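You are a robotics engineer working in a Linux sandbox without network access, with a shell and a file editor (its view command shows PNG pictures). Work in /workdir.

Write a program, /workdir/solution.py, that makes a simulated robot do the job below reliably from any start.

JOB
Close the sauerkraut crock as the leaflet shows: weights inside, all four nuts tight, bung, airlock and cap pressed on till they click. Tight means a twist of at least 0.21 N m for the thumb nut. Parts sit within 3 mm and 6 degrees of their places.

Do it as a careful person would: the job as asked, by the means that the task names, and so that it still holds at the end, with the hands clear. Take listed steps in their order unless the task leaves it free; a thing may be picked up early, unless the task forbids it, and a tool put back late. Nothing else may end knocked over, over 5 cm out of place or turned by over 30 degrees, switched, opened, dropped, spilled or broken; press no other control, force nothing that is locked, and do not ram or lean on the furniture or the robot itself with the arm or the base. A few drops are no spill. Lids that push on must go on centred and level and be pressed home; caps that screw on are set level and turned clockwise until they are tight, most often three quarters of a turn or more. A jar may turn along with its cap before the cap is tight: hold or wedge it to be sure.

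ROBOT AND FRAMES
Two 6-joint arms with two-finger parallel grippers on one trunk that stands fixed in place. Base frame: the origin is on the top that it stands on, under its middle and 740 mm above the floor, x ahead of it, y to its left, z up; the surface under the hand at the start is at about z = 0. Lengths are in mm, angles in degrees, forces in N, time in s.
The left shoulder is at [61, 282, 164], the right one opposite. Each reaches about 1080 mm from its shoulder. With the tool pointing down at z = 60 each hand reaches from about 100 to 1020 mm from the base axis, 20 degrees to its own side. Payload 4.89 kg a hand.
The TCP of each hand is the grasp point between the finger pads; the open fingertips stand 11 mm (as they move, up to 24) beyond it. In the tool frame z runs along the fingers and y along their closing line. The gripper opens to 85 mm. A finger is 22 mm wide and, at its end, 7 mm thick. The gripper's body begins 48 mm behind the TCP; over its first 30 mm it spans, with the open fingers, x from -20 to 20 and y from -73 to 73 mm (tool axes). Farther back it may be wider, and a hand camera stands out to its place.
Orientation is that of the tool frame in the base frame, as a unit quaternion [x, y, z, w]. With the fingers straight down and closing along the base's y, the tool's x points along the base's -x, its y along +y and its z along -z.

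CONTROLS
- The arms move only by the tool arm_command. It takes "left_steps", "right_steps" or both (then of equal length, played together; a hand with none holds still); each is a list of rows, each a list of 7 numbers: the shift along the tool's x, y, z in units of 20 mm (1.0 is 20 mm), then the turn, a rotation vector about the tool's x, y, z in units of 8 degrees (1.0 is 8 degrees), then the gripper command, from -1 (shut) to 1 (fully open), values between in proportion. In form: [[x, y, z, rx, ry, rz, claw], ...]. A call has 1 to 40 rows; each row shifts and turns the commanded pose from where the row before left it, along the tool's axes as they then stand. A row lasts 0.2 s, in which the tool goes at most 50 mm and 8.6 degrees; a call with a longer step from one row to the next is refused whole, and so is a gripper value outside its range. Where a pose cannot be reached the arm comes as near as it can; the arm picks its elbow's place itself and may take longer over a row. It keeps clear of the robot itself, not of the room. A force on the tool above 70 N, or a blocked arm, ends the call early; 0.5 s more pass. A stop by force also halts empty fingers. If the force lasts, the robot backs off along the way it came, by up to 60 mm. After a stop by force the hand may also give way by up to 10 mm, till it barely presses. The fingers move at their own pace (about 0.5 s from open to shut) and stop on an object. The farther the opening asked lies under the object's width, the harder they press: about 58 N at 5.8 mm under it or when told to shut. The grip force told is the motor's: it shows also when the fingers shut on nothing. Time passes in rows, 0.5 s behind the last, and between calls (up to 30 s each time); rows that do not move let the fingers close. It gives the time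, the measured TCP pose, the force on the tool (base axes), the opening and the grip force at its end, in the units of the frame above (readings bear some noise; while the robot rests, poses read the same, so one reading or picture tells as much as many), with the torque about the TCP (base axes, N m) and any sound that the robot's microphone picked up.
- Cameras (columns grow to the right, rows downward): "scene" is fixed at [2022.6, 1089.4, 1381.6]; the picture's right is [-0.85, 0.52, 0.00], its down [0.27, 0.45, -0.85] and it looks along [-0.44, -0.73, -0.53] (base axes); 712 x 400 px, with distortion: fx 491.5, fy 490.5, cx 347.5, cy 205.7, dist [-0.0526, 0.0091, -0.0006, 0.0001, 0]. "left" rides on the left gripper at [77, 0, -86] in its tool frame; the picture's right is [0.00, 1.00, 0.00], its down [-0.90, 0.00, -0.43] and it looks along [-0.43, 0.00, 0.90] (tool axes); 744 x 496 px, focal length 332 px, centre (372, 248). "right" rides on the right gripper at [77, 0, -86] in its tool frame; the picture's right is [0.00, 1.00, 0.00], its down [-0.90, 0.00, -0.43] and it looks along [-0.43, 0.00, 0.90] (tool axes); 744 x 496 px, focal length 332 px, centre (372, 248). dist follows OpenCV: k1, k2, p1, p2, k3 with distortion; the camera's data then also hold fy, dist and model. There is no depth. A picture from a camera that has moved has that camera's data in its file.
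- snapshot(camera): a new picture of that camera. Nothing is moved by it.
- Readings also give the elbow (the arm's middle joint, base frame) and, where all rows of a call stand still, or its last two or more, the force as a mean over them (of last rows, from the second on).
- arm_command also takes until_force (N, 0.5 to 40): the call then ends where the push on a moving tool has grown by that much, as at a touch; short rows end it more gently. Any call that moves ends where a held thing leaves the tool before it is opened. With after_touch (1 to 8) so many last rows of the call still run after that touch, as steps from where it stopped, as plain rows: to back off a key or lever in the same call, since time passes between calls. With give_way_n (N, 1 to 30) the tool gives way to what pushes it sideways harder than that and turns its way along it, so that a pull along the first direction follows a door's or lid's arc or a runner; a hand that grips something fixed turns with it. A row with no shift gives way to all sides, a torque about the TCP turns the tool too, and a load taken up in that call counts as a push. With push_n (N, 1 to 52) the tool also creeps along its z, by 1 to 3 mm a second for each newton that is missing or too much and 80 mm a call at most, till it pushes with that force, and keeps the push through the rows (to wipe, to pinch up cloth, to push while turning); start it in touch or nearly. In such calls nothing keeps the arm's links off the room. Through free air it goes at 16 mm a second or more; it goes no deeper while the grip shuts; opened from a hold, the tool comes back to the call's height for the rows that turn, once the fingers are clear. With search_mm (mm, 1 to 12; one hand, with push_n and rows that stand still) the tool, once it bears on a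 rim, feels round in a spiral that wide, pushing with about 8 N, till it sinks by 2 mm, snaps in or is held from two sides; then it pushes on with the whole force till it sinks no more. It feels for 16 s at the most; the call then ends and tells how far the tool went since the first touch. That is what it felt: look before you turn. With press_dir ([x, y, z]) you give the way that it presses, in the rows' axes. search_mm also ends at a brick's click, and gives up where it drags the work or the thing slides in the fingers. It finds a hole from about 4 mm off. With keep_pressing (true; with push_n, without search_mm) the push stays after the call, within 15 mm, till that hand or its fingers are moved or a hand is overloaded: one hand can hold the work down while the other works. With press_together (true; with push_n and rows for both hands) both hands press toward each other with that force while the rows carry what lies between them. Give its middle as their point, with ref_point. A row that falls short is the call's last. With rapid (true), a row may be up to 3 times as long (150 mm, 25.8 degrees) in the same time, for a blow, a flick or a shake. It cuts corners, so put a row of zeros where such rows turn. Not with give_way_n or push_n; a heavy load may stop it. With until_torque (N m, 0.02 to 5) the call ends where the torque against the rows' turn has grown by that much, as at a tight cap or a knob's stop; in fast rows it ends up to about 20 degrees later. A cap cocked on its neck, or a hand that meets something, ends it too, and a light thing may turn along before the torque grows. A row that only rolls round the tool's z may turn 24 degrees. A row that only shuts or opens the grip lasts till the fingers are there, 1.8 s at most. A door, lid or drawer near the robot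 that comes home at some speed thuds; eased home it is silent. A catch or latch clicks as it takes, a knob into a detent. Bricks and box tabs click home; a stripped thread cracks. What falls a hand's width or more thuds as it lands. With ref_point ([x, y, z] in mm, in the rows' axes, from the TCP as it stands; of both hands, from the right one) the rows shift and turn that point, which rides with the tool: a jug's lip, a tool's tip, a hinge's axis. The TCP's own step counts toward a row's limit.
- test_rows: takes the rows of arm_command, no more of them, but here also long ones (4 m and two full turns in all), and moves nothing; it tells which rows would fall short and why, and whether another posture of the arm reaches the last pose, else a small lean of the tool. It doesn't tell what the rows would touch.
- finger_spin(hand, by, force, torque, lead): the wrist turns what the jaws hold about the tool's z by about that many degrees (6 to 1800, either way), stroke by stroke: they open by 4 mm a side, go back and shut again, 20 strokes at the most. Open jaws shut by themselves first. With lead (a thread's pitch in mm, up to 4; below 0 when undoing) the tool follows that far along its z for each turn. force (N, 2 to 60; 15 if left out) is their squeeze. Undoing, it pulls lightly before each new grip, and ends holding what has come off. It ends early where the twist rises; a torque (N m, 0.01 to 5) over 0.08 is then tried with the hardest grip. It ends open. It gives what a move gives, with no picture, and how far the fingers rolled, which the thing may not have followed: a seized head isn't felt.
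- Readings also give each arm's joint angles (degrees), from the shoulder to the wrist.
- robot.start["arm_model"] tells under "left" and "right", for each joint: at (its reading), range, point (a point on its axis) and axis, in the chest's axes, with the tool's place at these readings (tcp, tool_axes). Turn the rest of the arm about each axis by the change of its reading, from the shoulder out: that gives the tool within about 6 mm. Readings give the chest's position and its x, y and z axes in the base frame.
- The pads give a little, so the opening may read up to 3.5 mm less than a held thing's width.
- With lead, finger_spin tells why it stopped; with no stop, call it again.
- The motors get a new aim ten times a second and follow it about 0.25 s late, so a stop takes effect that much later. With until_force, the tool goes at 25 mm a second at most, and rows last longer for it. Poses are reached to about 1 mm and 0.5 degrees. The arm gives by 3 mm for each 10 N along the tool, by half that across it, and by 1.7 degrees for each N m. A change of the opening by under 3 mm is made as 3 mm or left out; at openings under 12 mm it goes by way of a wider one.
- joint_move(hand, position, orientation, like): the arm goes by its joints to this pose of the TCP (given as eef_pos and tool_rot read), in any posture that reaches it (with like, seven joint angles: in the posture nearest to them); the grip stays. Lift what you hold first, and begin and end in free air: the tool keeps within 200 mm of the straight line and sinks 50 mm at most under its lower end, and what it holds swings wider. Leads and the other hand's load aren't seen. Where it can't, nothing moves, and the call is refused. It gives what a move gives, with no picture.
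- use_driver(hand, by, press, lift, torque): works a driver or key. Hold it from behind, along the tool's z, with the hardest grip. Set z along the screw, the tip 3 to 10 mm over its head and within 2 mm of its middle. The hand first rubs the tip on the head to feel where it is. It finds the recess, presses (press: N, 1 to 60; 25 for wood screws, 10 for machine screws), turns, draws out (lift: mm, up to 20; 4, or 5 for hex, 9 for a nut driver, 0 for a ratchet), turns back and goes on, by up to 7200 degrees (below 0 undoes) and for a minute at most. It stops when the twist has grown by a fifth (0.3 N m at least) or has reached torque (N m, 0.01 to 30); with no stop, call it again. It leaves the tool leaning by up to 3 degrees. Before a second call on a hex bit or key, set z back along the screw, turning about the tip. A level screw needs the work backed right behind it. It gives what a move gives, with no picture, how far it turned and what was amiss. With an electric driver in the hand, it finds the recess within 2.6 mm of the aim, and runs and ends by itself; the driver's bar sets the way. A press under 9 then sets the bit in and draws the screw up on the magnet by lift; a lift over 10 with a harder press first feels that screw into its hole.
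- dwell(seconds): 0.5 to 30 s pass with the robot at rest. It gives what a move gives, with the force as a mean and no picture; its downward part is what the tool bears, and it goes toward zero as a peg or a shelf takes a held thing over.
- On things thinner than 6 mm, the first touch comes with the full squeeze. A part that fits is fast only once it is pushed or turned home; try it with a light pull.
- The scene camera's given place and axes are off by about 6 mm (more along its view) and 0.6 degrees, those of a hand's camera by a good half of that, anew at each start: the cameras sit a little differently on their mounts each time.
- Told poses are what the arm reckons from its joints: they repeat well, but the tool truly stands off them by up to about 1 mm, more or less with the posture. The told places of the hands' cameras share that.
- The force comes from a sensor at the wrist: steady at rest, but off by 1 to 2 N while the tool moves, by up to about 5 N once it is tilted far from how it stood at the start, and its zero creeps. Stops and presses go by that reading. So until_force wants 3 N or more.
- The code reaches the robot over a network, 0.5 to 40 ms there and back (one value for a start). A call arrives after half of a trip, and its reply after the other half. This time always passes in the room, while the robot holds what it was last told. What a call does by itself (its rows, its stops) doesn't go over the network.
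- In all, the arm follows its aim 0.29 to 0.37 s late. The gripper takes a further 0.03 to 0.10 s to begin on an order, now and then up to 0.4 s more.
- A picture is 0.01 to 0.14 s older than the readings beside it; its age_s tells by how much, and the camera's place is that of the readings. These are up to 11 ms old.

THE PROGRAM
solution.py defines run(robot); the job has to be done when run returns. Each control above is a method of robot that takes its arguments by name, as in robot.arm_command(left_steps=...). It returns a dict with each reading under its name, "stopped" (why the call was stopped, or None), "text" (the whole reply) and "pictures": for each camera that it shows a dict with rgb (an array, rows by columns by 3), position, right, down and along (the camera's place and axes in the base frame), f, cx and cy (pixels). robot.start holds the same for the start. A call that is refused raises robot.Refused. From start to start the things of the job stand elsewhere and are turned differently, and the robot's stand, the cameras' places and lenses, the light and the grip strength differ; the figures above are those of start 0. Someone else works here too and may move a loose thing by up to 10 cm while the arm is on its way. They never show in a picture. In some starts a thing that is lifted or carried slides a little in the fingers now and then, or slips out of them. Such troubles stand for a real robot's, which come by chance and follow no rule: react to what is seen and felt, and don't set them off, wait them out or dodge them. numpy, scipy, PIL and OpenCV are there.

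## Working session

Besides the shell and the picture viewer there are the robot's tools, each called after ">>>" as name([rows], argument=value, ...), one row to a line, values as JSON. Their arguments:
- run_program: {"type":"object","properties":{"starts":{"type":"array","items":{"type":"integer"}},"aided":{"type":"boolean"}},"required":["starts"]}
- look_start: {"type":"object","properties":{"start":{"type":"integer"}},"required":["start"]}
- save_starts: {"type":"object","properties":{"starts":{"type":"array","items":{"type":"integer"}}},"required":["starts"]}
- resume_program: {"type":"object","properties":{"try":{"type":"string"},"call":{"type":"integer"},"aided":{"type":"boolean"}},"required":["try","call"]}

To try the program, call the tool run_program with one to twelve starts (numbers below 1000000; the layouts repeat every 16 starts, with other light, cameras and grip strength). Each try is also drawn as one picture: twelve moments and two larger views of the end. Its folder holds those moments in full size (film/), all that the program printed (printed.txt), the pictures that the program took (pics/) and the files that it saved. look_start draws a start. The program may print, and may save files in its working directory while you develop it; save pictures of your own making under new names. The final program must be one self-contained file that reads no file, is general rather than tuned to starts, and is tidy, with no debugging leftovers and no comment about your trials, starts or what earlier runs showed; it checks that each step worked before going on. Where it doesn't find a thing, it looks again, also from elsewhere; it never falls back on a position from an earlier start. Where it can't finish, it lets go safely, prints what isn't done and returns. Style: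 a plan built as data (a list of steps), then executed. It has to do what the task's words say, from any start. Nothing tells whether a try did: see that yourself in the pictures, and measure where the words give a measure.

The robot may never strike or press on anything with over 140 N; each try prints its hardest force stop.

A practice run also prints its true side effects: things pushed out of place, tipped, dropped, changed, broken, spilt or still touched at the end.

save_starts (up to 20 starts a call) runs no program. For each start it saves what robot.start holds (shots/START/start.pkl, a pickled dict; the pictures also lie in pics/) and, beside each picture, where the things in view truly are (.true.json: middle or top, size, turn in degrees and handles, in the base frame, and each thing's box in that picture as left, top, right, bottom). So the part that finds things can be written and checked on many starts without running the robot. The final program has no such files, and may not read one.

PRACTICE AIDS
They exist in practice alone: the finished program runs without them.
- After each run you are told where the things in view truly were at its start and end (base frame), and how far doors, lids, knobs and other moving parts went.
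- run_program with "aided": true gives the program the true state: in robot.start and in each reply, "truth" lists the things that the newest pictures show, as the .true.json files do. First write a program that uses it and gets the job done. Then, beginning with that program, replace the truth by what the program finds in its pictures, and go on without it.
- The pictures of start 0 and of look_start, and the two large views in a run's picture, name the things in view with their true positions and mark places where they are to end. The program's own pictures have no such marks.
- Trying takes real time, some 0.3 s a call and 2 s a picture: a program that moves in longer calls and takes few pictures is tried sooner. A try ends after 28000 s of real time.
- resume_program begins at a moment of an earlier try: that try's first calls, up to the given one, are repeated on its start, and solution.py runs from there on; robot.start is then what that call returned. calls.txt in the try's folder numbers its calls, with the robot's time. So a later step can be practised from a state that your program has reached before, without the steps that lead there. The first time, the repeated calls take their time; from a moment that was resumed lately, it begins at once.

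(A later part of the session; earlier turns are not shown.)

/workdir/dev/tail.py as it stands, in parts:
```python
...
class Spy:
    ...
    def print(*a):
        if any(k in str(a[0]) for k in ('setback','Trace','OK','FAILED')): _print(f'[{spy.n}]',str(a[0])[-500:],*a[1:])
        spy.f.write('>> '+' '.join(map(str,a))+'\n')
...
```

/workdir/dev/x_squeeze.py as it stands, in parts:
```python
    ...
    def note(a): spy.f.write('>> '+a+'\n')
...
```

>>> run_program(starts=[80,81,84,86,88,91,92,94,98,101,109,111])

```text
start 80: the program ran to its end; ended at 1796 s after 593 calls; force stops 0; side effects: none; picture: runs/027_start80/film.png
truly, at the start (base frame, mm): kraut crock middle [522.0, 48.0, 81.0], turned 89.0 degrees; stoneware weight middle [460.0, -96.0, 22.0], turned 26.0 degrees; stoneware weight middle [639.0, -316.0, 22.0], turned 90.0 degrees; crock gasket middle [482.0, -297.0, 16.0], turned 90.0 degrees; crock lid middle [618.0, -151.0, 19.0], turned 90.0 degrees; airlock float middle [446.0, 423.0, 20.0], turned -143.0 degrees; thumb nut middle [654.0, 282.0, 14.0], turned -9.0 degrees; thumb nut middle [401.0, 55.0, 10.0], turned 144.0 degrees; thumb nut middle [646.0, 4.0, 10.0], turned -59.0 degrees; thumb nut middle [546.0, 277.0, 14.0], turned -44.0 degrees; rubber bung middle [445.0, 202.0, 16.0], turned 22.0 degrees; airlock cup middle [531.0, 345.0, 21.0], turned -153.0 degrees; airlock cap middle [647.0, 381.0, 10.0], turned 90.0 degrees; airlock tray middle [557.0, 342.0, 13.0], turned 90.0 degrees; lid tray middle [552.0, -225.0, 6.0], turned 90.0 degrees; crock leaflet middle [201.0, 47.0, 133.0], turned 96.0 degrees
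truly, at the end (base frame, mm): kraut crock middle [520.0, 47.0, 81.0], turned 87.0 degrees; crock gasket middle [519.0, 47.0, 133.0], turned 134.0 degrees; crock lid middle [520.0, 46.0, 152.0], turned 87.0 degrees; thumb nut middle [577.0, -15.0, 159.0], turned -58.0 degrees; thumb nut middle [582.0, 104.0, 159.0], turned 132.0 degrees; thumb nut middle [458.0, -9.0, 159.0], turned -168.0 degrees; thumb nut middle [464.0, 109.0, 159.0], turned -141.0 degrees; rubber bung middle [520.0, 46.0, 166.0], turned 73.0 degrees; airlock cup middle [520.0, 46.0, 195.0], turned 136.0 degrees; airlock cap middle [520.0, 46.0, 229.0], turned 40.0 degrees
find the crock and its parts
slide the leaflet out of the arms' way
put weight 1 in the crock
put weight 2 in the crock
lay the gasket on the rim
set the lid over the studs
start nut 1 on its stud
  nut turned by 1620 degrees
start nut 2 on its stud
  nut turned by 1620 degrees
start nut 3 on its stud
  nut turned by 1620 degrees
start nut 4 on its stud
  nut turned by 1620 degrees
tighten the four nuts
  nut turned by 571 degrees, to 0.3 N m
  nut turned by 515 degrees, to 0.3 N m
  nut turned by 556 degrees, to 0.3 N m
  nut turned by 503 degrees, to 0.3 N m
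  nut turned by 0 degrees, to 0.3 N m
  nut turned by 7 degrees, to 0.3 N m
  nut turned by 0 degrees, to 0.3 N m
  nut turned by 0 degrees, to 0.3 N m
press the bung into the lid
  it clicked home
press the airlock cup into the bung
  it clicked home
put the float in the cup
  setback: the fingers missed the float
press the cap onto the cup
  it clicked home
slide the leaflet back
The crock is closed.

start 81: the program ran to its end; ended at 1749 s after 567 calls; force stops 0; side effects: none; picture: runs/027_start81/film.png
truly, at the start (base frame, mm): kraut crock middle [600.0, 63.0, 81.0], turned 62.0 degrees; stoneware weight middle [455.0, -104.0, 22.0], turned 5.0 degrees; stoneware weight middle [640.0, -316.0, 22.0], turned 87.0 degrees; crock gasket middle [484.0, -290.0, 16.0], turned 87.0 degrees; crock lid middle [626.0, -150.0, 19.0], turned 87.0 degrees; airlock float middle [548.0, 349.0, 20.0], turned -5.0 degrees; thumb nut middle [404.0, 78.0, 10.0], turned -10.0 degrees; thumb nut middle [641.0, 310.0, 14.0], turned 106.0 degrees; thumb nut middle [549.0, 220.0, 14.0], turned -24.0 degrees; thumb nut middle [489.0, 383.0, 14.0], turned 50.0 degrees; rubber bung middle [451.0, 227.0, 16.0], turned -135.0 degrees; airlock cup middle [401.0, 425.0, 42.0], turned -106.0 degrees; airlock cap middle [641.0, 395.0, 10.0], turned 89.0 degrees; airlock tray middle [551.0, 356.0, 13.0], turned 89.0 degrees; lid tray middle [557.0, -222.0, 6.0], turned 87.0 degrees
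truly, at the end (base frame, mm): kraut crock middle [599.0, 64.0, 81.0], turned 59.0 degrees; crock gasket middle [599.0, 64.0, 133.0], turned 116.0 degrees; crock lid middle [599.0, 65.0, 152.0], turned 59.0 degrees; thumb nut middle [680.0, 85.0, 159.0], turned -18.0 degrees; thumb nut middle [578.0, 145.0, 159.0], turned 17.0 degrees; thumb nut middle [620.0, -17.0, 159.0], turned -132.0 degrees; thumb nut middle [518.0, 43.0, 159.0], turned -29.0 degrees; rubber bung middle [599.0, 65.0, 166.0], turned -91.0 degrees; airlock cup middle [599.0, 65.0, 195.0], turned -139.0 degrees; airlock cap middle [599.0, 65.0, 229.0], turned 58.0 degrees
find the crock and its parts
slide the leaflet out of the arms' way
put weight 1 in the crock
put weight 2 in the crock
lay the gasket on the rim
set the lid over the studs
  setback: the fingers missed the lid
start nut 1 on its stud
  nut turned by 1621 degrees
start nut 2 on its stud
  nut turned by 1620 degrees
start nut 3 on its stud
  nut turned by 1620 degrees
start nut 4 on its stud
  nut turned by 1620 degrees
tighten the four nuts
  nut turned by 567 degrees, to 0.3 N m
  nut turned by 501 degrees, to 0.3 N m
  nut turned by 541 degrees, to 0.3 N m
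  nut turned by 562 degrees, to 0.3 N m
  nut turned by 0 degrees, to 0.3 N m
  nut turned by 7 degrees, to 0.3 N m
  nut turned by 8 degrees, to 0.3 N m
  nut turned by 0 degrees, to 0.3 N m
press the bung into the lid
  it clicked home
press the airlock cup into the bung
  it clicked home
put the float in the cup
press the cap onto the cup
  it clicked home
slide the leaflet back
The crock is closed.

start 84: the program ran to its end; ended at 1678 s after 552 calls; force stops 0; side effects: none; picture: runs/027_start84/film.png
truly, at the start (base frame, mm): kraut crock middle [511.0, -37.0, 81.0], turned -2.0 degrees; stoneware weight middle [461.0, -204.0, 22.0], turned -4.0 degrees; stoneware weight middle [644.0, -432.0, 22.0], turned 89.0 degrees; crock gasket middle [487.0, -410.0, 16.0], turned 89.0 degrees; crock lid middle [625.0, -266.0, 19.0], turned 89.0 degrees; airlock float middle [581.0, 361.0, 20.0], turned -114.0 degrees; thumb nut middle [635.0, -13.0, 10.0], turned 18.0 degrees; thumb nut middle [640.0, 210.0, 14.0], turned 107.0 degrees; thumb nut middle [533.0, 118.0, 14.0], turned -6.0 degrees; thumb nut middle [403.0, 254.0, 15.0], turned 141.0 degrees; rubber bung middle [405.0, 156.0, 16.0], turned -39.0 degrees; airlock cup middle [549.0, 278.0, 21.0], turned 106.0 degrees; airlock cap middle [640.0, 295.0, 10.0], turned 90.0 degrees; lid tray middle [558.0, -340.0, 6.0], turned 89.0 degrees; airlock tray middle [550.0, 255.0, 13.0], turned 90.0 degrees
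truly, at the end (base frame, mm): kraut crock middle [510.0, -37.0, 81.0], turned -1.0 degrees; crock gasket middle [509.0, -37.0, 133.0], turned 140.0 degrees; crock lid middle [510.0, -37.0, 152.0], turned 89.0 degrees; thumb nut middle [452.0, 24.0, 159.0], turned -80.0 degrees; thumb nut middle [571.0, 21.0, 159.0], turned 76.0 degrees; thumb nut middle [449.0, -95.0, 159.0], turned 38.0 degrees; thumb nut middle [568.0, -98.0, 159.0], turned 160.0 degrees; rubber bung middle [510.0, -37.0, 166.0], turned -8.0 degrees; airlock cup middle [510.0, -37.0, 195.0], turned 145.0 degrees; airlock cap middle [510.0, -37.0, 229.0], turned 43.0 degrees
find the crock and its parts
slide the leaflet out of the arms' way
put weight 1 in the crock
put weight 2 in the crock
lay the gasket on the rim
set the lid over the studs
start nut 1 on its stud
  nut turned by 1620 degrees
start nut 2 on its stud
  nut turned by 1619 degrees
start nut 3 on its stud
  nut turned by 1620 degrees
start nut 4 on its stud
  nut turned by 1620 degrees
tighten the four nuts
  nut turned by 562 degrees, to 0.3 N m
  nut turned by 521 degrees, to 0.3 N m
  nut turned by 552 degrees, to 0.3 N m
  nut turned by 542 degrees, to 0.3 N m
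  nut turned by 0 degrees, to 0.3 N m
  nut turned by 6 degrees, to 0.3 N m
  nut turned by 0 degrees, to 0.3 N m
  nut turned by 0 degrees, to 0.3 N m
press the bung into the lid
  it clicked home
press the airlock cup into the bung
  it clicked home
put the float in the cup
press the cap onto the cup
  it clicked home
slide the leaflet back
The crock is closed.

start 86: the program ran to its end; ended at 1799 s after 593 calls; force stops 0; side effects: none; picture: runs/027_start86/film.png
truly, at the start (base frame, mm): kraut crock middle [521.0, 0.0, 81.0], turned 87.0 degrees; stoneware weight middle [454.0, -176.0, 22.0], turned 92.0 degrees; stoneware weight middle [650.0, -356.0, 22.0], turned 92.0 degrees; crock gasket middle [492.0, -342.0, 16.0], turned 92.0 degrees; crock lid middle [622.0, -191.0, 19.0], turned 92.0 degrees; airlock float middle [481.0, 397.0, 20.0], turned 43.0 degrees; thumb nut middle [642.0, 7.0, 10.0], turned -62.0 degrees; thumb nut middle [629.0, 193.0, 14.0], turned -45.0 degrees; thumb nut middle [515.0, 154.0, 14.0], turned 100.0 degrees; thumb nut middle [520.0, 221.0, 14.0], turned 52.0 degrees; rubber bung middle [451.0, 204.0, 16.0], turned 120.0 degrees; airlock cup middle [436.0, 257.0, 21.0], turned -23.0 degrees; airlock cap middle [639.0, 336.0, 10.0], turned 90.0 degrees; airlock tray middle [549.0, 297.0, 13.0], turned 90.0 degrees; lid tray middle [560.0, -268.0, 6.0], turned 92.0 degrees
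truly, at the end (base frame, mm): kraut crock middle [511.0, 3.0, 81.0], turned 88.0 degrees; crock gasket middle [510.0, 2.0, 133.0], turned 135.0 degrees; crock lid middle [510.0, 2.0, 152.0], turned 89.0 degrees; thumb nut middle [450.0, -55.0, 159.0], turned -170.0 degrees; thumb nut middle [572.0, 60.0, 159.0], turned -107.0 degrees; thumb nut middle [453.0, 63.0, 159.0], turned 102.0 degrees; thumb nut middle [569.0, -58.0, 159.0], turned 10.0 degrees; rubber bung middle [510.0, 2.0, 166.0], turned 162.0 degrees; airlock cup middle [510.0, 2.0, 195.0], turned -127.0 degrees; airlock cap middle [510.0, 2.0, 229.0], turned 26.0 degrees
find the crock and its parts
slide the leaflet out of the arms' way
put weight 1 in the crock
  setback: the weight slipped out of the fingers
put weight 2 in the crock
lay the gasket on the rim
set the lid over the studs
  setback: the fingers missed the lid
start nut 1 on its stud
  nut turned by 1620 degrees
start nut 2 on its stud
  nut turned by 1620 degrees
start nut 3 on its stud
  nut turned by 1620 degrees
start nut 4 on its stud
  nut turned by 1620 degrees
tighten the four nuts
  nut turned by 558 degrees, to 0.3 N m
  nut turned by 532 degrees, to 0.3 N m
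  nut turned by 542 degrees, to 0.3 N m
  nut turned by 537 degrees, to 0.3 N m
  nut turned by 0 degrees, to 0.3 N m
  nut turned by 5 degrees, to 0.3 N m
  nut turned by 0 degrees, to 0.3 N m
  nut turned by 0 degrees, to 0.3 N m
press the bung into the lid
  it clicked home
press the airlock cup into the bung
  it clicked home
put the float in the cup
press the cap onto the cup
  it clicked home
slide the leaflet back
The crock is closed.

start 88: the program ran to its end; ended at 1699 s after 572 calls; force stops 0; side effects: none; picture: runs/027_start88/film.png
truly, at the start (base frame, mm): kraut crock middle [525.0, -43.0, 81.0], turned 79.0 degrees; stoneware weight middle [471.0, -257.0, 22.0], turned 130.0 degrees; stoneware weight middle [647.0, -432.0, 22.0], turned 93.0 degrees; crock gasket middle [489.0, -421.0, 16.0], turned 93.0 degrees; crock lid middle [617.0, -268.0, 19.0], turned 93.0 degrees; airlock float middle [593.0, 351.0, 20.0], turned -12.0 degrees; thumb nut middle [510.0, 156.0, 14.0], turned -54.0 degrees; thumb nut middle [615.0, 78.0, 12.0], turned -113.0 degrees; thumb nut middle [654.0, -76.0, 10.0], turned 67.0 degrees; thumb nut middle [438.0, 226.0, 14.0], turned -86.0 degrees; rubber bung middle [368.0, 148.0, 12.0], turned 32.0 degrees; airlock cup middle [467.0, 337.0, 21.0], turned 44.0 degrees; airlock cap middle [640.0, 295.0, 10.0], turned 90.0 degrees; airlock tray middle [550.0, 255.0, 13.0], turned 90.0 degrees; lid tray middle [555.0, -346.0, 6.0], turned 93.0 degrees
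truly, at the end (base frame, mm): kraut crock middle [525.0, -43.0, 81.0], turned 79.0 degrees; crock gasket middle [524.0, -44.0, 133.0], turned 134.0 degrees; crock lid middle [525.0, -43.0, 152.0], turned 79.0 degrees; thumb nut middle [477.0, 27.0, 159.0], turned -84.0 degrees; thumb nut middle [455.0, -90.0, 159.0], turned -124.0 degrees; thumb nut middle [594.0, 4.0, 159.0], turned -50.0 degrees; thumb nut middle [572.0, -112.0, 159.0], turned -168.0 degrees; rubber bung middle [525.0, -43.0, 166.0], turned 18.0 degrees; airlock cup middle [525.0, -43.0, 195.0], turned 127.0 degrees; airlock cap middle [525.0, -43.0, 229.0], turned 36.0 degrees
find the crock and its parts
slide the leaflet out of the arms' way
put weight 1 in the crock
put weight 2 in the crock
lay the gasket on the rim
set the lid over the studs
start nut 1 on its stud
  nut turned by 1620 degrees
start nut 2 on its stud
  nut turned by 1620 degrees
start nut 3 on its stud
  nut turned by 1620 degrees
start nut 4 on its stud
  nut turned by 1620 degrees
tighten the four nuts
  nut turned by 560 degrees, to 0.3 N m
  nut turned by 485 degrees, to 0.3 N m
  nut turned by 549 degrees, to 0.3 N m
  nut turned by 534 degrees, to 0.3 N m
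  nut turned by 0 degrees, to 0.3 N m
  nut turned by 9 degrees, to 0.3 N m
  nut turned by 13 degrees, to 0.3 N m
  nut turned by 1 degrees, to 0.3 N m
press the bung into the lid
  setback: the fingers missed the bung
  it clicked home
press the airlock cup into the bung
  it clicked home
put the float in the cup
press the cap onto the cup
  it clicked home
slide the leaflet back
The crock is closed.

start 91: the program ran to its end; ended at 1757 s after 591 calls; force stops 0; side effects: none; picture: runs/027_start91/film.png
truly, at the start (base frame, mm): kraut crock middle [561.0, 119.0, 81.0], turned 27.0 degrees; stoneware weight middle [459.0, -59.0, 22.0], turned -177.0 degrees; stoneware weight middle [654.0, -253.0, 22.0], turned 93.0 degrees; crock gasket middle [496.0, -243.0, 16.0], turned 93.0 degrees; crock lid middle [624.0, -89.0, 19.0], turned 93.0 degrees; airlock float middle [438.0, 481.0, 20.0], turned -71.0 degrees; thumb nut middle [621.0, 305.0, 14.0], turned -81.0 degrees; thumb nut middle [640.0, 360.0, 14.0], turned 107.0 degrees; thumb nut middle [479.0, 318.0, 14.0], turned -6.0 degrees; thumb nut middle [551.0, 392.0, 14.0], turned -73.0 degrees; rubber bung middle [411.0, 269.0, 16.0], turned -159.0 degrees; airlock cup middle [494.0, 512.0, 21.0], turned 168.0 degrees; airlock cap middle [640.0, 445.0, 10.0], turned 90.0 degrees; crock leaflet middle [200.0, 97.0, 133.0], turned 89.0 degrees; lid tray middle [562.0, -167.0, 6.0], turned 93.0 degrees; airlock tray middle [550.0, 405.0, 13.0], turned 90.0 degrees
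truly, at the end (base frame, mm): kraut crock middle [560.0, 117.0, 81.0], turned 28.0 degrees; crock gasket middle [559.0, 117.0, 133.0], turned 134.0 degrees; crock lid middle [559.0, 117.0, 152.0], turned 118.0 degrees; airlock float middle [559.0, 117.0, 211.0], turned -104.0 degrees; thumb nut middle [479.0, 142.0, 159.0], turned -117.0 degrees; thumb nut middle [640.0, 93.0, 159.0], turned 68.0 degrees; thumb nut middle [535.0, 37.0, 159.0], turned -39.0 degrees; thumb nut middle [584.0, 198.0, 159.0], turned -143.0 degrees; rubber bung middle [559.0, 117.0, 166.0], turned -161.0 degrees; airlock cup middle [559.0, 117.0, 195.0], turned 158.0 degrees; airlock cap middle [559.0, 117.0, 229.0], turned 57.0 degrees
find the crock and its parts
slide the leaflet out of the arms' way
put weight 1 in the crock
put weight 2 in the crock
lay the gasket on the rim
set the lid over the studs
start nut 1 on its stud
  nut turned by 1620 degrees
start nut 2 on its stud
  nut turned by 1620 degrees
start nut 3 on its stud
  setback: the fingers missed the nut
  nut turned by 1620 degrees
start nut 4 on its stud
  nut turned by 1620 degrees
tighten the four nuts
  nut turned by 569 degrees, to 0.3 N m
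  nut turned by 511 degrees, to 0.3 N m
  nut turned by 549 degrees, to 0.3 N m
  nut turned by 549 degrees, to 0.3 N m
  nut turned by 0 degrees, to 0.3 N m
  nut turned by 9 degrees, to 0.3 N m
  nut turned by 9 degrees, to 0.3 N m
  nut turned by 0 degrees, to 0.3 N m
press the bung into the lid
  it clicked home
press the airlock cup into the bung
  it clicked home
put the float in the cup
press the cap onto the cup
  it clicked home
slide the leaflet back
The crock is closed.

start 92: the program ran to its end; ended at 1768 s after 588 calls; force stops 0; side effects: none; picture: runs/027_start92/film.png
truly, at the start (base frame, mm): kraut crock middle [567.0, 60.0, 81.0], turned 30.0 degrees; stoneware weight middle [460.0, -152.0, 22.0], turned 127.0 degrees; stoneware weight middle [652.0, -349.0, 22.0], turned 88.0 degrees; crock gasket middle [495.0, -326.0, 16.0], turned 88.0 degrees; crock lid middle [634.0, -183.0, 19.0], turned 88.0 degrees; airlock float middle [435.0, 336.0, 20.0], turned 66.0 degrees; thumb nut middle [482.0, 263.0, 14.0], turned -135.0 degrees; thumb nut middle [640.0, 310.0, 14.0], turned 107.0 degrees; thumb nut middle [408.0, -9.0, 10.0], turned 4.0 degrees; thumb nut middle [426.0, 277.0, 14.0], turned 59.0 degrees; rubber bung middle [376.0, 277.0, 12.0], turned -95.0 degrees; airlock cup middle [444.0, 381.0, 21.0], turned -165.0 degrees; airlock cap middle [640.0, 395.0, 10.0], turned 90.0 degrees; lid tray middle [567.0, -256.0, 6.0], turned 88.0 degrees; airlock tray middle [550.0, 355.0, 13.0], turned 90.0 degrees; crock leaflet middle [171.0, 55.0, 133.0], turned 87.0 degrees
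truly, at the end (base frame, mm): kraut crock middle [567.0, 61.0, 81.0], turned 30.0 degrees; crock gasket middle [567.0, 61.0, 133.0], turned 116.0 degrees; crock lid middle [567.0, 62.0, 152.0], turned 120.0 degrees; thumb nut middle [546.0, -20.0, 159.0], turned -162.0 degrees; thumb nut middle [588.0, 142.0, 159.0], turned 38.0 degrees; thumb nut middle [648.0, 40.0, 159.0], turned 19.0 degrees; thumb nut middle [486.0, 82.0, 159.0], turned 1.0 degrees; rubber bung middle [567.0, 62.0, 166.0], turned -105.0 degrees; airlock cup middle [567.0, 62.0, 195.0], turned 173.0 degrees; airlock cap middle [567.0, 62.0, 229.0], turned 27.0 degrees
find the crock and its parts
slide the leaflet out of the arms' way
put weight 1 in the crock
put weight 2 in the crock
lay the gasket on the rim
  setback: the gasket slipped out of the fingers
set the lid over the studs
start nut 1 on its stud
  nut turned by 1620 degrees
start nut 2 on its stud
  nut turned by 1620 degrees
start nut 3 on its stud
  nut turned by 1620 degrees
start nut 4 on its stud
  nut turned by 1620 degrees
tighten the four nuts
  nut turned by 573 degrees, to 0.3 N m
  nut turned by 502 degrees, to 0.3 N m
  nut turned by 533 degrees, to 0.3 N m
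  nut turned by 548 degrees, to 0.3 N m
  nut turned by 0 degrees, to 0.3 N m
  nut turned by 8 degrees, to 0.3 N m
  nut turned by 8 degrees, to 0.3 N m
  nut turned by 0 degrees, to 0.3 N m
press the bung into the lid
  it clicked home
press the airlock cup into the bung
  it clicked home
put the float in the cup
press the cap onto the cup
  it clicked home
slide the leaflet back
The crock is closed.

start 94: the program ran to its end; ended at 1752 s after 561 calls; force stops 0; side effects: none; picture: runs/027_start94/film.png
truly, at the start (base frame, mm): kraut crock middle [515.0, -35.0, 81.0], turned -110.0 degrees; stoneware weight middle [467.0, -276.0, 22.0], turned -69.0 degrees; stoneware weight middle [653.0, -431.0, 22.0], turned 96.0 degrees; crock gasket middle [495.0, -429.0, 16.0], turned 96.0 degrees; crock lid middle [614.0, -269.0, 19.0], turned 96.0 degrees; airlock float middle [598.0, 351.0, 20.0], turned 129.0 degrees; thumb nut middle [639.0, 109.0, 14.0], turned 30.0 degrees; thumb nut middle [633.0, 171.0, 14.0], turned 36.0 degrees; thumb nut middle [554.0, 108.0, 14.0], turned 23.0 degrees; thumb nut middle [433.0, 336.0, 14.0], turned -155.0 degrees; rubber bung middle [367.0, 165.0, 12.0], turned -174.0 degrees; airlock cup middle [512.0, 313.0, 21.0], turned 94.0 degrees; airlock cap middle [640.0, 295.0, 10.0], turned 90.0 degrees; airlock tray middle [550.0, 255.0, 13.0], turned 90.0 degrees; lid tray middle [557.0, -350.0, 6.0], turned 96.0 degrees
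truly, at the end (base frame, mm): kraut crock middle [515.0, -33.0, 81.0], turned -109.0 degrees; crock gasket middle [514.0, -34.0, 133.0], turned 129.0 degrees; crock lid middle [514.0, -33.0, 152.0], turned 161.0 degrees; thumb nut middle [478.0, 42.0, 159.0], turned -6.0 degrees; thumb nut middle [551.0, -109.0, 159.0], turned -36.0 degrees; thumb nut middle [590.0, 3.0, 159.0], turned -4.0 degrees; thumb nut middle [439.0, -70.0, 159.0], turned 123.0 degrees; rubber bung middle [514.0, -33.0, 166.0], turned 149.0 degrees; airlock cup middle [514.0, -33.0, 195.0], turned 142.0 degrees; airlock cap middle [514.0, -33.0, 229.0], turned 52.0 degrees
find the crock and its parts
slide the leaflet out of the arms' way
put weight 1 in the crock
put weight 2 in the crock
  setback: the weight is not where it was
lay the gasket on the rim
set the lid over the studs
start nut 1 on its stud
  nut turned by 1619 degrees
start nut 2 on its stud
  nut turned by 1620 degrees
start nut 3 on its stud
  nut turned by 1619 degrees
start nut 4 on its stud
  nut turned by 1620 degrees
tighten the four nuts
  nut turned by 586 degrees, to 0.3 N m
  nut turned by 500 degrees, to 0.3 N m
  nut turned by 541 degrees, to 0.3 N m
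  nut turned by 493 degrees, to 0.3 N m
  nut turned by 0 degrees, to 0.3 N m
  nut turned by 12 degrees, to 0.3 N m
  nut turned by 0 degrees, to 0.3 N m
  nut turned by 0 degrees, to 0.3 N m
press the bung into the lid
  it clicked home
press the airlock cup into the bung
  it clicked home
put the float in the cup
press the cap onto the cup
  it clicked home
slide the leaflet back
The crock is closed.

start 98: the program ran to its end; ended at 1581 s after 530 calls; force stops 0; side effects: none; picture: runs/027_start98/film.png
truly, at the start (base frame, mm): kraut crock middle [510.0, 16.0, 81.0], turned 9.0 degrees; stoneware weight middle [450.0, -192.0, 22.0], turned 166.0 degrees; stoneware weight middle [657.0, -347.0, 22.0], turned 94.0 degrees; crock gasket middle [498.0, -341.0, 16.0], turned 94.0 degrees; crock lid middle [622.0, -184.0, 19.0], turned 94.0 degrees; airlock float middle [567.0, 252.0, 20.0], turned 121.0 degrees; thumb nut middle [649.0, 89.0, 10.0], turned 102.0 degrees; thumb nut middle [638.0, 218.0, 14.0], turned -174.0 degrees; thumb nut middle [555.0, 169.0, 14.0], turned -163.0 degrees; thumb nut middle [630.0, 399.0, 14.0], turned 3.0 degrees; rubber bung middle [353.0, 200.0, 12.0], turned -51.0 degrees; airlock cup middle [466.0, 376.0, 21.0], turned -37.0 degrees; airlock cap middle [665.0, 343.0, 10.0], turned 88.0 degrees; lid tray middle [563.0, -264.0, 6.0], turned 94.0 degrees; airlock tray middle [574.0, 306.0, 13.0], turned 88.0 degrees; crock leaflet middle [208.0, -69.0, 133.0], turned 99.0 degrees
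truly, at the end (base frame, mm): kraut crock middle [509.0, 17.0, 81.0], turned 9.0 degrees; crock gasket middle [509.0, 17.0, 133.0], turned 131.0 degrees; crock lid middle [509.0, 17.0, 152.0], turned 99.0 degrees; thumb nut middle [577.0, -33.0, 159.0], turned 100.0 degrees; thumb nut middle [559.0, 84.0, 159.0], turned 151.0 degrees; thumb nut middle [459.0, -51.0, 159.0], turned -120.0 degrees; thumb nut middle [441.0, 66.0, 159.0], turned -79.0 degrees; rubber bung middle [509.0, 17.0, 166.0], turned -71.0 degrees; airlock cup middle [509.0, 17.0, 195.0], turned 44.0 degrees; airlock cap middle [509.0, 17.0, 229.0], turned 73.0 degrees
find the crock and its parts
slide the leaflet out of the arms' way
put weight 1 in the crock
put weight 2 in the crock
lay the gasket on the rim
set the lid over the studs
start nut 1 on its stud
  nut turned by 1620 degrees
start nut 2 on its stud
  nut turned by 1620 degrees
start nut 3 on its stud
  nut turned by 1620 degrees
start nut 4 on its stud
  nut turned by 1620 degrees
tighten the four nuts
  nut turned by 579 degrees, to 0.3 N m
  nut turned by 522 degrees, to 0.3 N m
  nut turned by 534 degrees, to 0.3 N m
  nut turned by 534 degrees, to 0.3 N m
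  nut turned by 0 degrees, to 0.3 N m
  nut turned by 1 degrees, to 0.3 N m
  nut turned by 0 degrees, to 0.3 N m
  nut turned by 0 degrees, to 0.3 N m
press the bung into the lid
  it clicked home
press the airlock cup into the bung
  it clicked home
put the float in the cup
press the cap onto the cup
  it clicked home
slide the leaflet back
The crock is closed.

start 101: the program ran to its end; ended at 1820 s after 596 calls; force stops 0; side effects: none; picture: runs/027_start101/film.png
truly, at the start (base frame, mm): kraut crock middle [439.0, 87.0, 81.0], turned 2.0 degrees; stoneware weight middle [457.0, -96.0, 22.0], turned 90.0 degrees; stoneware weight middle [646.0, -282.0, 22.0], turned 90.0 degrees; crock gasket middle [489.0, -263.0, 16.0], turned 90.0 degrees; crock lid middle [624.0, -117.0, 19.0], turned 90.0 degrees; airlock float middle [418.0, 454.0, 20.0], turned 117.0 degrees; thumb nut middle [641.0, 173.0, 10.0], turned 115.0 degrees; thumb nut middle [510.0, 235.0, 14.0], turned 117.0 degrees; thumb nut middle [493.0, 292.0, 14.0], turned -167.0 degrees; thumb nut middle [422.0, 335.0, 14.0], turned -24.0 degrees; rubber bung middle [366.0, 399.0, 14.0], turned 92.0 degrees; airlock cup middle [567.0, 453.0, 21.0], turned -49.0 degrees; airlock cap middle [649.0, 417.0, 10.0], turned 88.0 degrees; airlock tray middle [557.0, 380.0, 13.0], turned 88.0 degrees; lid tray middle [559.0, -192.0, 6.0], turned 90.0 degrees; crock leaflet middle [182.0, 44.0, 133.0], turned 90.0 degrees
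truly, at the end (base frame, mm): kraut crock middle [436.0, 98.0, 81.0], turned -5.0 degrees; crock gasket middle [436.0, 98.0, 133.0], turned 113.0 degrees; crock lid middle [437.0, 99.0, 152.0], turned 84.0 degrees; thumb nut middle [489.0, 33.0, 159.0], turned 101.0 degrees; thumb nut middle [371.0, 44.0, 159.0], turned 95.0 degrees; thumb nut middle [500.0, 152.0, 159.0], turned 128.0 degrees; thumb nut middle [382.0, 162.0, 159.0], turned -97.0 degrees; rubber bung middle [437.0, 99.0, 166.0], turned 69.0 degrees; airlock cup middle [437.0, 99.0, 195.0], turned 44.0 degrees; airlock cap middle [437.0, 99.0, 229.0], turned 51.0 degrees
find the crock and its parts
slide the leaflet out of the arms' way
put weight 1 in the crock
put weight 2 in the crock
lay the gasket on the rim
set the lid over the studs
start nut 1 on its stud
  nut turned by 1620 degrees
start nut 2 on its stud
  nut turned by 1620 degrees
start nut 3 on its stud
  nut turned by 1620 degrees
start nut 4 on its stud
  nut turned by 1620 degrees
tighten the four nuts
  nut turned by 580 degrees, to 0.3 N m
  nut turned by 493 degrees, to 0.3 N m
  nut turned by 546 degrees, to 0.3 N m
  nut turned by 526 degrees, to 0.3 N m
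  nut turned by 0 degrees, to 0.3 N m
  nut turned by 12 degrees, to 0.3 N m
  nut turned by 20 degrees, to 0.3 N m
  nut turned by 0 degrees, to 0.3 N m
press the bung into the lid
  it clicked home
press the airlock cup into the bung
  it clicked home
put the float in the cup
  setback: the fingers missed the float
press the cap onto the cup
  it clicked home
slide the leaflet back
The crock is closed.

start 109: the program ran to its end; ended at 1896 s after 612 calls; force stops 0; side effects: none; picture: runs/027_start109/film.png
truly, at the start (base frame, mm): kraut crock middle [496.0, 33.0, 81.0], turned 93.0 degrees; stoneware weight middle [457.0, -192.0, 22.0], turned 140.0 degrees; stoneware weight middle [631.0, -385.0, 22.0], turned 83.0 degrees; crock gasket middle [477.0, -348.0, 16.0], turned 83.0 degrees; crock lid middle [630.0, -219.0, 19.0], turned 83.0 degrees; airlock float middle [587.0, 387.0, 20.0], turned 92.0 degrees; thumb nut middle [655.0, 80.0, 10.0], turned 160.0 degrees; thumb nut middle [607.0, 182.0, 14.0], turned 145.0 degrees; thumb nut middle [641.0, -53.0, 10.0], turned 169.0 degrees; thumb nut middle [392.0, 339.0, 14.0], turned 101.0 degrees; rubber bung middle [386.0, 245.0, 16.0], turned 23.0 degrees; airlock cup middle [533.0, 361.0, 21.0], turned -24.0 degrees; airlock cap middle [632.0, 347.0, 10.0], turned 76.0 degrees; airlock tray middle [535.0, 329.0, 13.0], turned 76.0 degrees; lid tray middle [556.0, -285.0, 6.0], turned 83.0 degrees; crock leaflet middle [203.0, 7.0, 133.0], turned 85.0 degrees
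truly, at the end (base frame, mm): kraut crock middle [495.0, 34.0, 81.0], turned 93.0 degrees; crock gasket middle [495.0, 33.0, 133.0], turned 128.0 degrees; crock lid middle [495.0, 33.0, 152.0], turned 93.0 degrees; thumb nut middle [439.0, -29.0, 159.0], turned 133.0 degrees; thumb nut middle [558.0, -22.0, 159.0], turned 87.0 degrees; thumb nut middle [432.0, 90.0, 159.0], turned 115.0 degrees; thumb nut middle [551.0, 97.0, 159.0], turned 79.0 degrees; rubber bung middle [495.0, 33.0, 166.0], turned -24.0 degrees; airlock cup middle [495.0, 33.0, 195.0], turned 52.0 degrees; airlock cap middle [495.0, 34.0, 229.0], turned 37.0 degrees
find the crock and its parts
slide the leaflet out of the arms' way
put weight 1 in the crock
put weight 2 in the crock
  setback: the weight does not go to its place
lay the gasket on the rim
set the lid over the studs
start nut 1 on its stud
  setback: the fingers missed the nut
  nut turned by 1620 degrees
start nut 2 on its stud
  nut turned by 1620 degrees
start nut 3 on its stud
  nut turned by 1620 degrees
start nut 4 on its stud
  nut turned by 1620 degrees
tighten the four nuts
  nut turned by 581 degrees, to 0.3 N m
  nut turned by 500 degrees, to 0.3 N m
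  nut turned by 545 degrees, to 0.3 N m
  nut turned by 503 degrees, to 0.3 N m
  nut turned by 0 degrees, to 0.3 N m
  nut turned by 0 degrees, to 0.3 N m
  nut turned by 0 degrees, to 0.3 N m
  nut turned by 0 degrees, to 0.3 N m
press the bung into the lid
  it clicked home
press the airlock cup into the bung
  it clicked home
put the float in the cup
press the cap onto the cup
  it clicked home
slide the leaflet back
The crock is closed.

start 111: the program ran to its end; ended at 1768 s after 567 calls; force stops 0; side effects: none; picture: runs/027_start111/film.png
truly, at the start (base frame, mm): kraut crock middle [471.0, -36.0, 81.0], turned 61.0 degrees; stoneware weight middle [457.0, -225.0, 22.0], turned 89.0 degrees; stoneware weight middle [645.0, -413.0, 22.0], turned 89.0 degrees; crock gasket middle [487.0, -393.0, 16.0], turned 89.0 degrees; crock lid middle [625.0, -248.0, 19.0], turned 89.0 degrees; airlock float middle [518.0, 193.0, 20.0], turned 11.0 degrees; thumb nut middle [637.0, -76.0, 10.0], turned 0.0 degrees; thumb nut middle [654.0, 158.0, 14.0], turned -20.0 degrees; thumb nut middle [522.0, 102.0, 15.0], turned -57.0 degrees; thumb nut middle [416.0, 186.0, 14.0], turned 73.0 degrees; rubber bung middle [470.0, 165.0, 16.0], turned 90.0 degrees; airlock cup middle [459.0, 353.0, 21.0], turned -27.0 degrees; airlock cap middle [640.0, 295.0, 10.0], turned 90.0 degrees; airlock tray middle [550.0, 255.0, 13.0], turned 90.0 degrees; lid tray middle [558.0, -322.0, 6.0], turned 89.0 degrees; crock leaflet middle [204.0, 45.0, 133.0], turned 87.0 degrees
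truly, at the end (base frame, mm): kraut crock middle [469.0, -37.0, 81.0], turned 58.0 degrees; crock gasket middle [470.0, -38.0, 133.0], turned 119.0 degrees; crock lid middle [470.0, -38.0, 152.0], turned 148.0 degrees; thumb nut middle [450.0, 44.0, 159.0], turned -47.0 degrees; thumb nut middle [388.0, -57.0, 159.0], turned -79.0 degrees; thumb nut middle [551.0, -18.0, 159.0], turned -77.0 degrees; thumb nut middle [488.0, -119.0, 159.0], turned 43.0 degrees; rubber bung middle [470.0, -38.0, 166.0], turned 45.0 degrees; airlock cup middle [470.0, -38.0, 195.0], turned -72.0 degrees; airlock cap middle [470.0, -38.0, 229.0], turned 15.0 degrees
find the crock and its parts
slide the leaflet out of the arms' way
put weight 1 in the crock
put weight 2 in the crock
lay the gasket on the rim
set the lid over the studs
start nut 1 on its stud
  nut turned by 1620 degrees
start nut 2 on its stud
  setback: the fingers missed the nut
  nut turned by 1620 degrees
start nut 3 on its stud
  nut turned by 1620 degrees
start nut 4 on its stud
  nut turned by 1620 degrees
tighten the four nuts
  nut turned by 577 degrees, to 0.3 N m
  nut turned by 510 degrees, to 0.3 N m
  nut turned by 555 degrees, to 0.3 N m
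  nut turned by 541 degrees, to 0.3 N m
  nut turned by 0 degrees, to 0.3 N m
  nut turned by 8 degrees, to 0.3 N m
  nut turned by 0 degrees, to 0.3 N m
  nut turned by 0 degrees, to 0.3 N m
press the bung into the lid
  it clicked home
press the airlock cup into the bung
  it clicked home
put the float in the cup
press the cap onto the cup
  it clicked home
slide the leaflet back
The crock is closed.
```

```bash
cd /workdir; python3 - <<'E'
import glob
code=''.join(open(f).read() for f in sorted(glob.glob('/workdir/src/*.py')))
code=''.join(l for l in code.splitlines(True) if not l.lstrip().startswith('note('))
print('solution.py is the final build:',code==open('solution.py').read())
E
ls runs/027_start86 runs/027_start86/film; ls runs/027_start86/pics | wc -l; ls runs/027_start86/pics | head -8; sed -n 28,50p runs/027_start86/calls.txt | cut -c1-220
```

```text
solution.py is the final build: True
runs/027_start86:
calls.txt
film
film.png
pics
printed.txt
solution.py

runs/027_start86/film:
00_0s.png
01_41s.png
02_96s.png
03_148s.png
04_241s.png
05_305s.png
06_449s.png
07_615s.png
08_972s.png
09_1408s.png
10_1569s.png
11_1799s.png
326
000_left.json
000_left.png
000_right.json
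000_right.png
000_scene.json
000_scene.png
002_left.json
002_left.png
28 82.2 s arm_command
29 83.4 s arm_command
30 87.6 s arm_command
31 88.6 s arm_command
32 88.6 s snapshot
33 90.1 s arm_command
34 91.7 s arm_command
35 95.8 s arm_command
36 95.8 s snapshot
37 97.0 s arm_command
38 97.0 s snapshot
39 98.1 s arm_command
40 103.5 s arm_command
41 104.6 s arm_command
42 107.5 s arm_command
43 108.3 s arm_command
44 112.7 s arm_command
45 115.4 s arm_command
46 115.4 s snapshot
47 118.0 s arm_command
48 118.0 s snapshot
49 121.1 s arm_command
50 123.7 s arm_command
```

View /workdir/runs/027_start86/film.png

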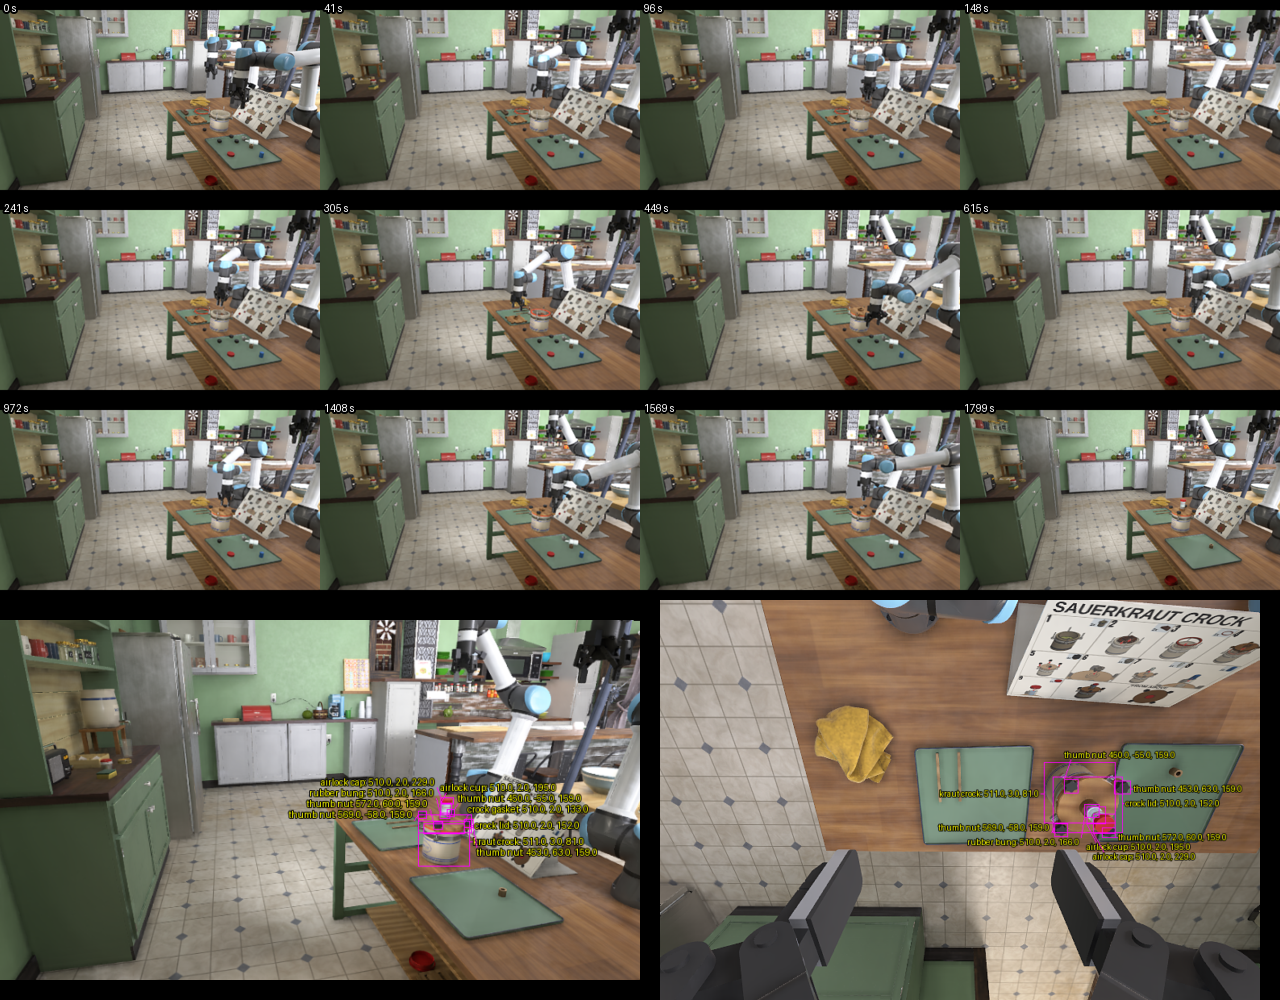

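```bash
cd /workdir; wc solution.py; ls runs | tail -14; ls runs/027_start86 runs/027_start86/pics | head -120; cat runs/027_start86/printed.txt; head -70 runs/027_start86/calls.txt
```

```text
 1742  9990 82580 solution.py
026_start77
026_start79
027_start101
027_start109
027_start111
027_start80
027_start81
027_start84
027_start86
027_start88
027_start91
027_start92
027_start94
027_start98
runs/027_start86:
calls.txt
film
film.png
pics
printed.txt
solution.py

runs/027_start86/pics:
000_left.json
000_left.png
000_right.json
000_right.png
000_scene.json
000_scene.png
002_left.json
002_left.png
004_left.json
004_left.png
008_right.json
008_right.png
010_right.json
010_right.png
015_left.json
015_left.png
017_left.json
017_left.png
020_left.json
020_left.png
024_right.json
024_right.png
027_right.json
027_right.png
029_right.json
029_right.png
032_right.json
032_right.png
034_right.json
034_right.png
041_right.json
041_right.png
046_right.json
046_right.png
048_right.json
048_right.png
058_left.json
058_left.png
060_left.json
060_left.png
065_right.json
065_right.png
068_right.json
068_right.png
072_left.json
072_left.png
074_left.json
074_left.png
076_left.json
076_left.png
080_right.json
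080_right.png
082_right.json
082_right.png
085_right.json
085_right.png
088_right.json
088_right.png
090_right.json
090_right.png
093_right.json
093_right.png
095_right.json
095_right.png
101_right.json
101_right.png
105_right.json
105_right.png
108_right.json
108_right.png
117_right.json
117_right.png
119_right.json
119_right.png
122_right.json
122_right.png
124_right.json
124_right.png
129_right.json
129_right.png
134_right.json
134_right.png
136_right.json
136_right.png
145_right.json
145_right.png
147_right.json
147_right.png
149_right.json
149_right.png
152_right.json
152_right.png
162_left.json
162_left.png
164_left.json
164_left.png
168_right.json
168_right.png
170_right.json
170_right.png
174_left.json
174_left.png
176_left.json
176_left.png
178_left.json
178_left.png
181_right.json
181_right.png
184_right.json
184_right.png
186_right.json
find the crock and its parts
slide the leaflet out of the arms' way
put weight 1 in the crock
  setback: the weight slipped out of the fingers
put weight 2 in the crock
lay the gasket on the rim
set the lid over the studs
  setback: the fingers missed the lid
start nut 1 on its stud
  nut turned by 1620 degrees
start nut 2 on its stud
  nut turned by 1620 degrees
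start nut 3 on its stud
  nut turned by 1620 degrees
start nut 4 on its stud
  nut turned by 1620 degrees
tighten the four nuts
  nut turned by 558 degrees, to 0.3 N m
  nut turned by 532 degrees, to 0.3 N m
  nut turned by 542 degrees, to 0.3 N m
  nut turned by 537 degrees, to 0.3 N m
  nut turned by 0 degrees, to 0.3 N m
  nut turned by 5 degrees, to 0.3 N m
  nut turned by 0 degrees, to 0.3 N m
  nut turned by 0 degrees, to 0.3 N m
press the bung into the lid
  it clicked home
press the airlock cup into the bung
  it clicked home
put the float in the cup
press the cap onto the cup
  it clicked home
slide the leaflet back
The crock is closed.
1 2.5 s arm_command
2 2.5 s snapshot
3 4.5 s arm_command
4 4.5 s snapshot
5 7.2 s arm_command
6 9.8 s arm_command
7 9.8 s snapshot
8 11.8 s arm_command
9 11.8 s snapshot
10 14.7 s arm_command
11 20.9 s arm_command
12 21.0 s snapshot
13 24.0 s arm_command
14 24.0 s snapshot
15 27.3 s arm_command
16 27.3 s snapshot
17 33.8 s arm_command
18 37.4 s arm_command
19 37.4 s snapshot
20 40.5 s arm_command
21 40.5 s snapshot
22 43.8 s arm_command
23 43.8 s snapshot
24 76.4 s arm_command
25 76.4 s snapshot
26 80.3 s arm_command
27 80.3 s snapshot
28 82.2 s arm_command
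29 83.4 s arm_command
30 87.6 s arm_command
31 88.6 s arm_command
32 88.6 s snapshot
33 90.1 s arm_command
34 91.7 s arm_command
35 95.8 s arm_command
36 95.8 s snapshot
37 97.0 s arm_command
38 97.0 s snapshot
39 98.1 s arm_command
40 103.5 s arm_command
41 104.6 s arm_command
42 107.5 s arm_command
43 108.3 s arm_command
44 112.7 s arm_command
45 115.4 s arm_command
46 115.4 s snapshot
47 118.0 s arm_command
48 118.0 s snapshot
49 121.1 s arm_command
50 123.7 s arm_command
51 125.1 s arm_command
52 125.1 s snapshot
53 127.8 s arm_command
54 127.8 s snapshot
55 130.9 s arm_command
56 136.4 s arm_command
57 136.4 s snapshot
58 139.5 s arm_command
59 139.5 s snapshot
60 142.8 s arm_command
61 142.8 s snapshot
62 148.1 s arm_command
63 151.5 s arm_command
64 151.6 s snapshot
65 154.6 s arm_command
66 154.6 s snapshot
67 157.9 s arm_command
68 157.9 s snapshot
69 193.1 s arm_command
70 193.1 s snapshot
```

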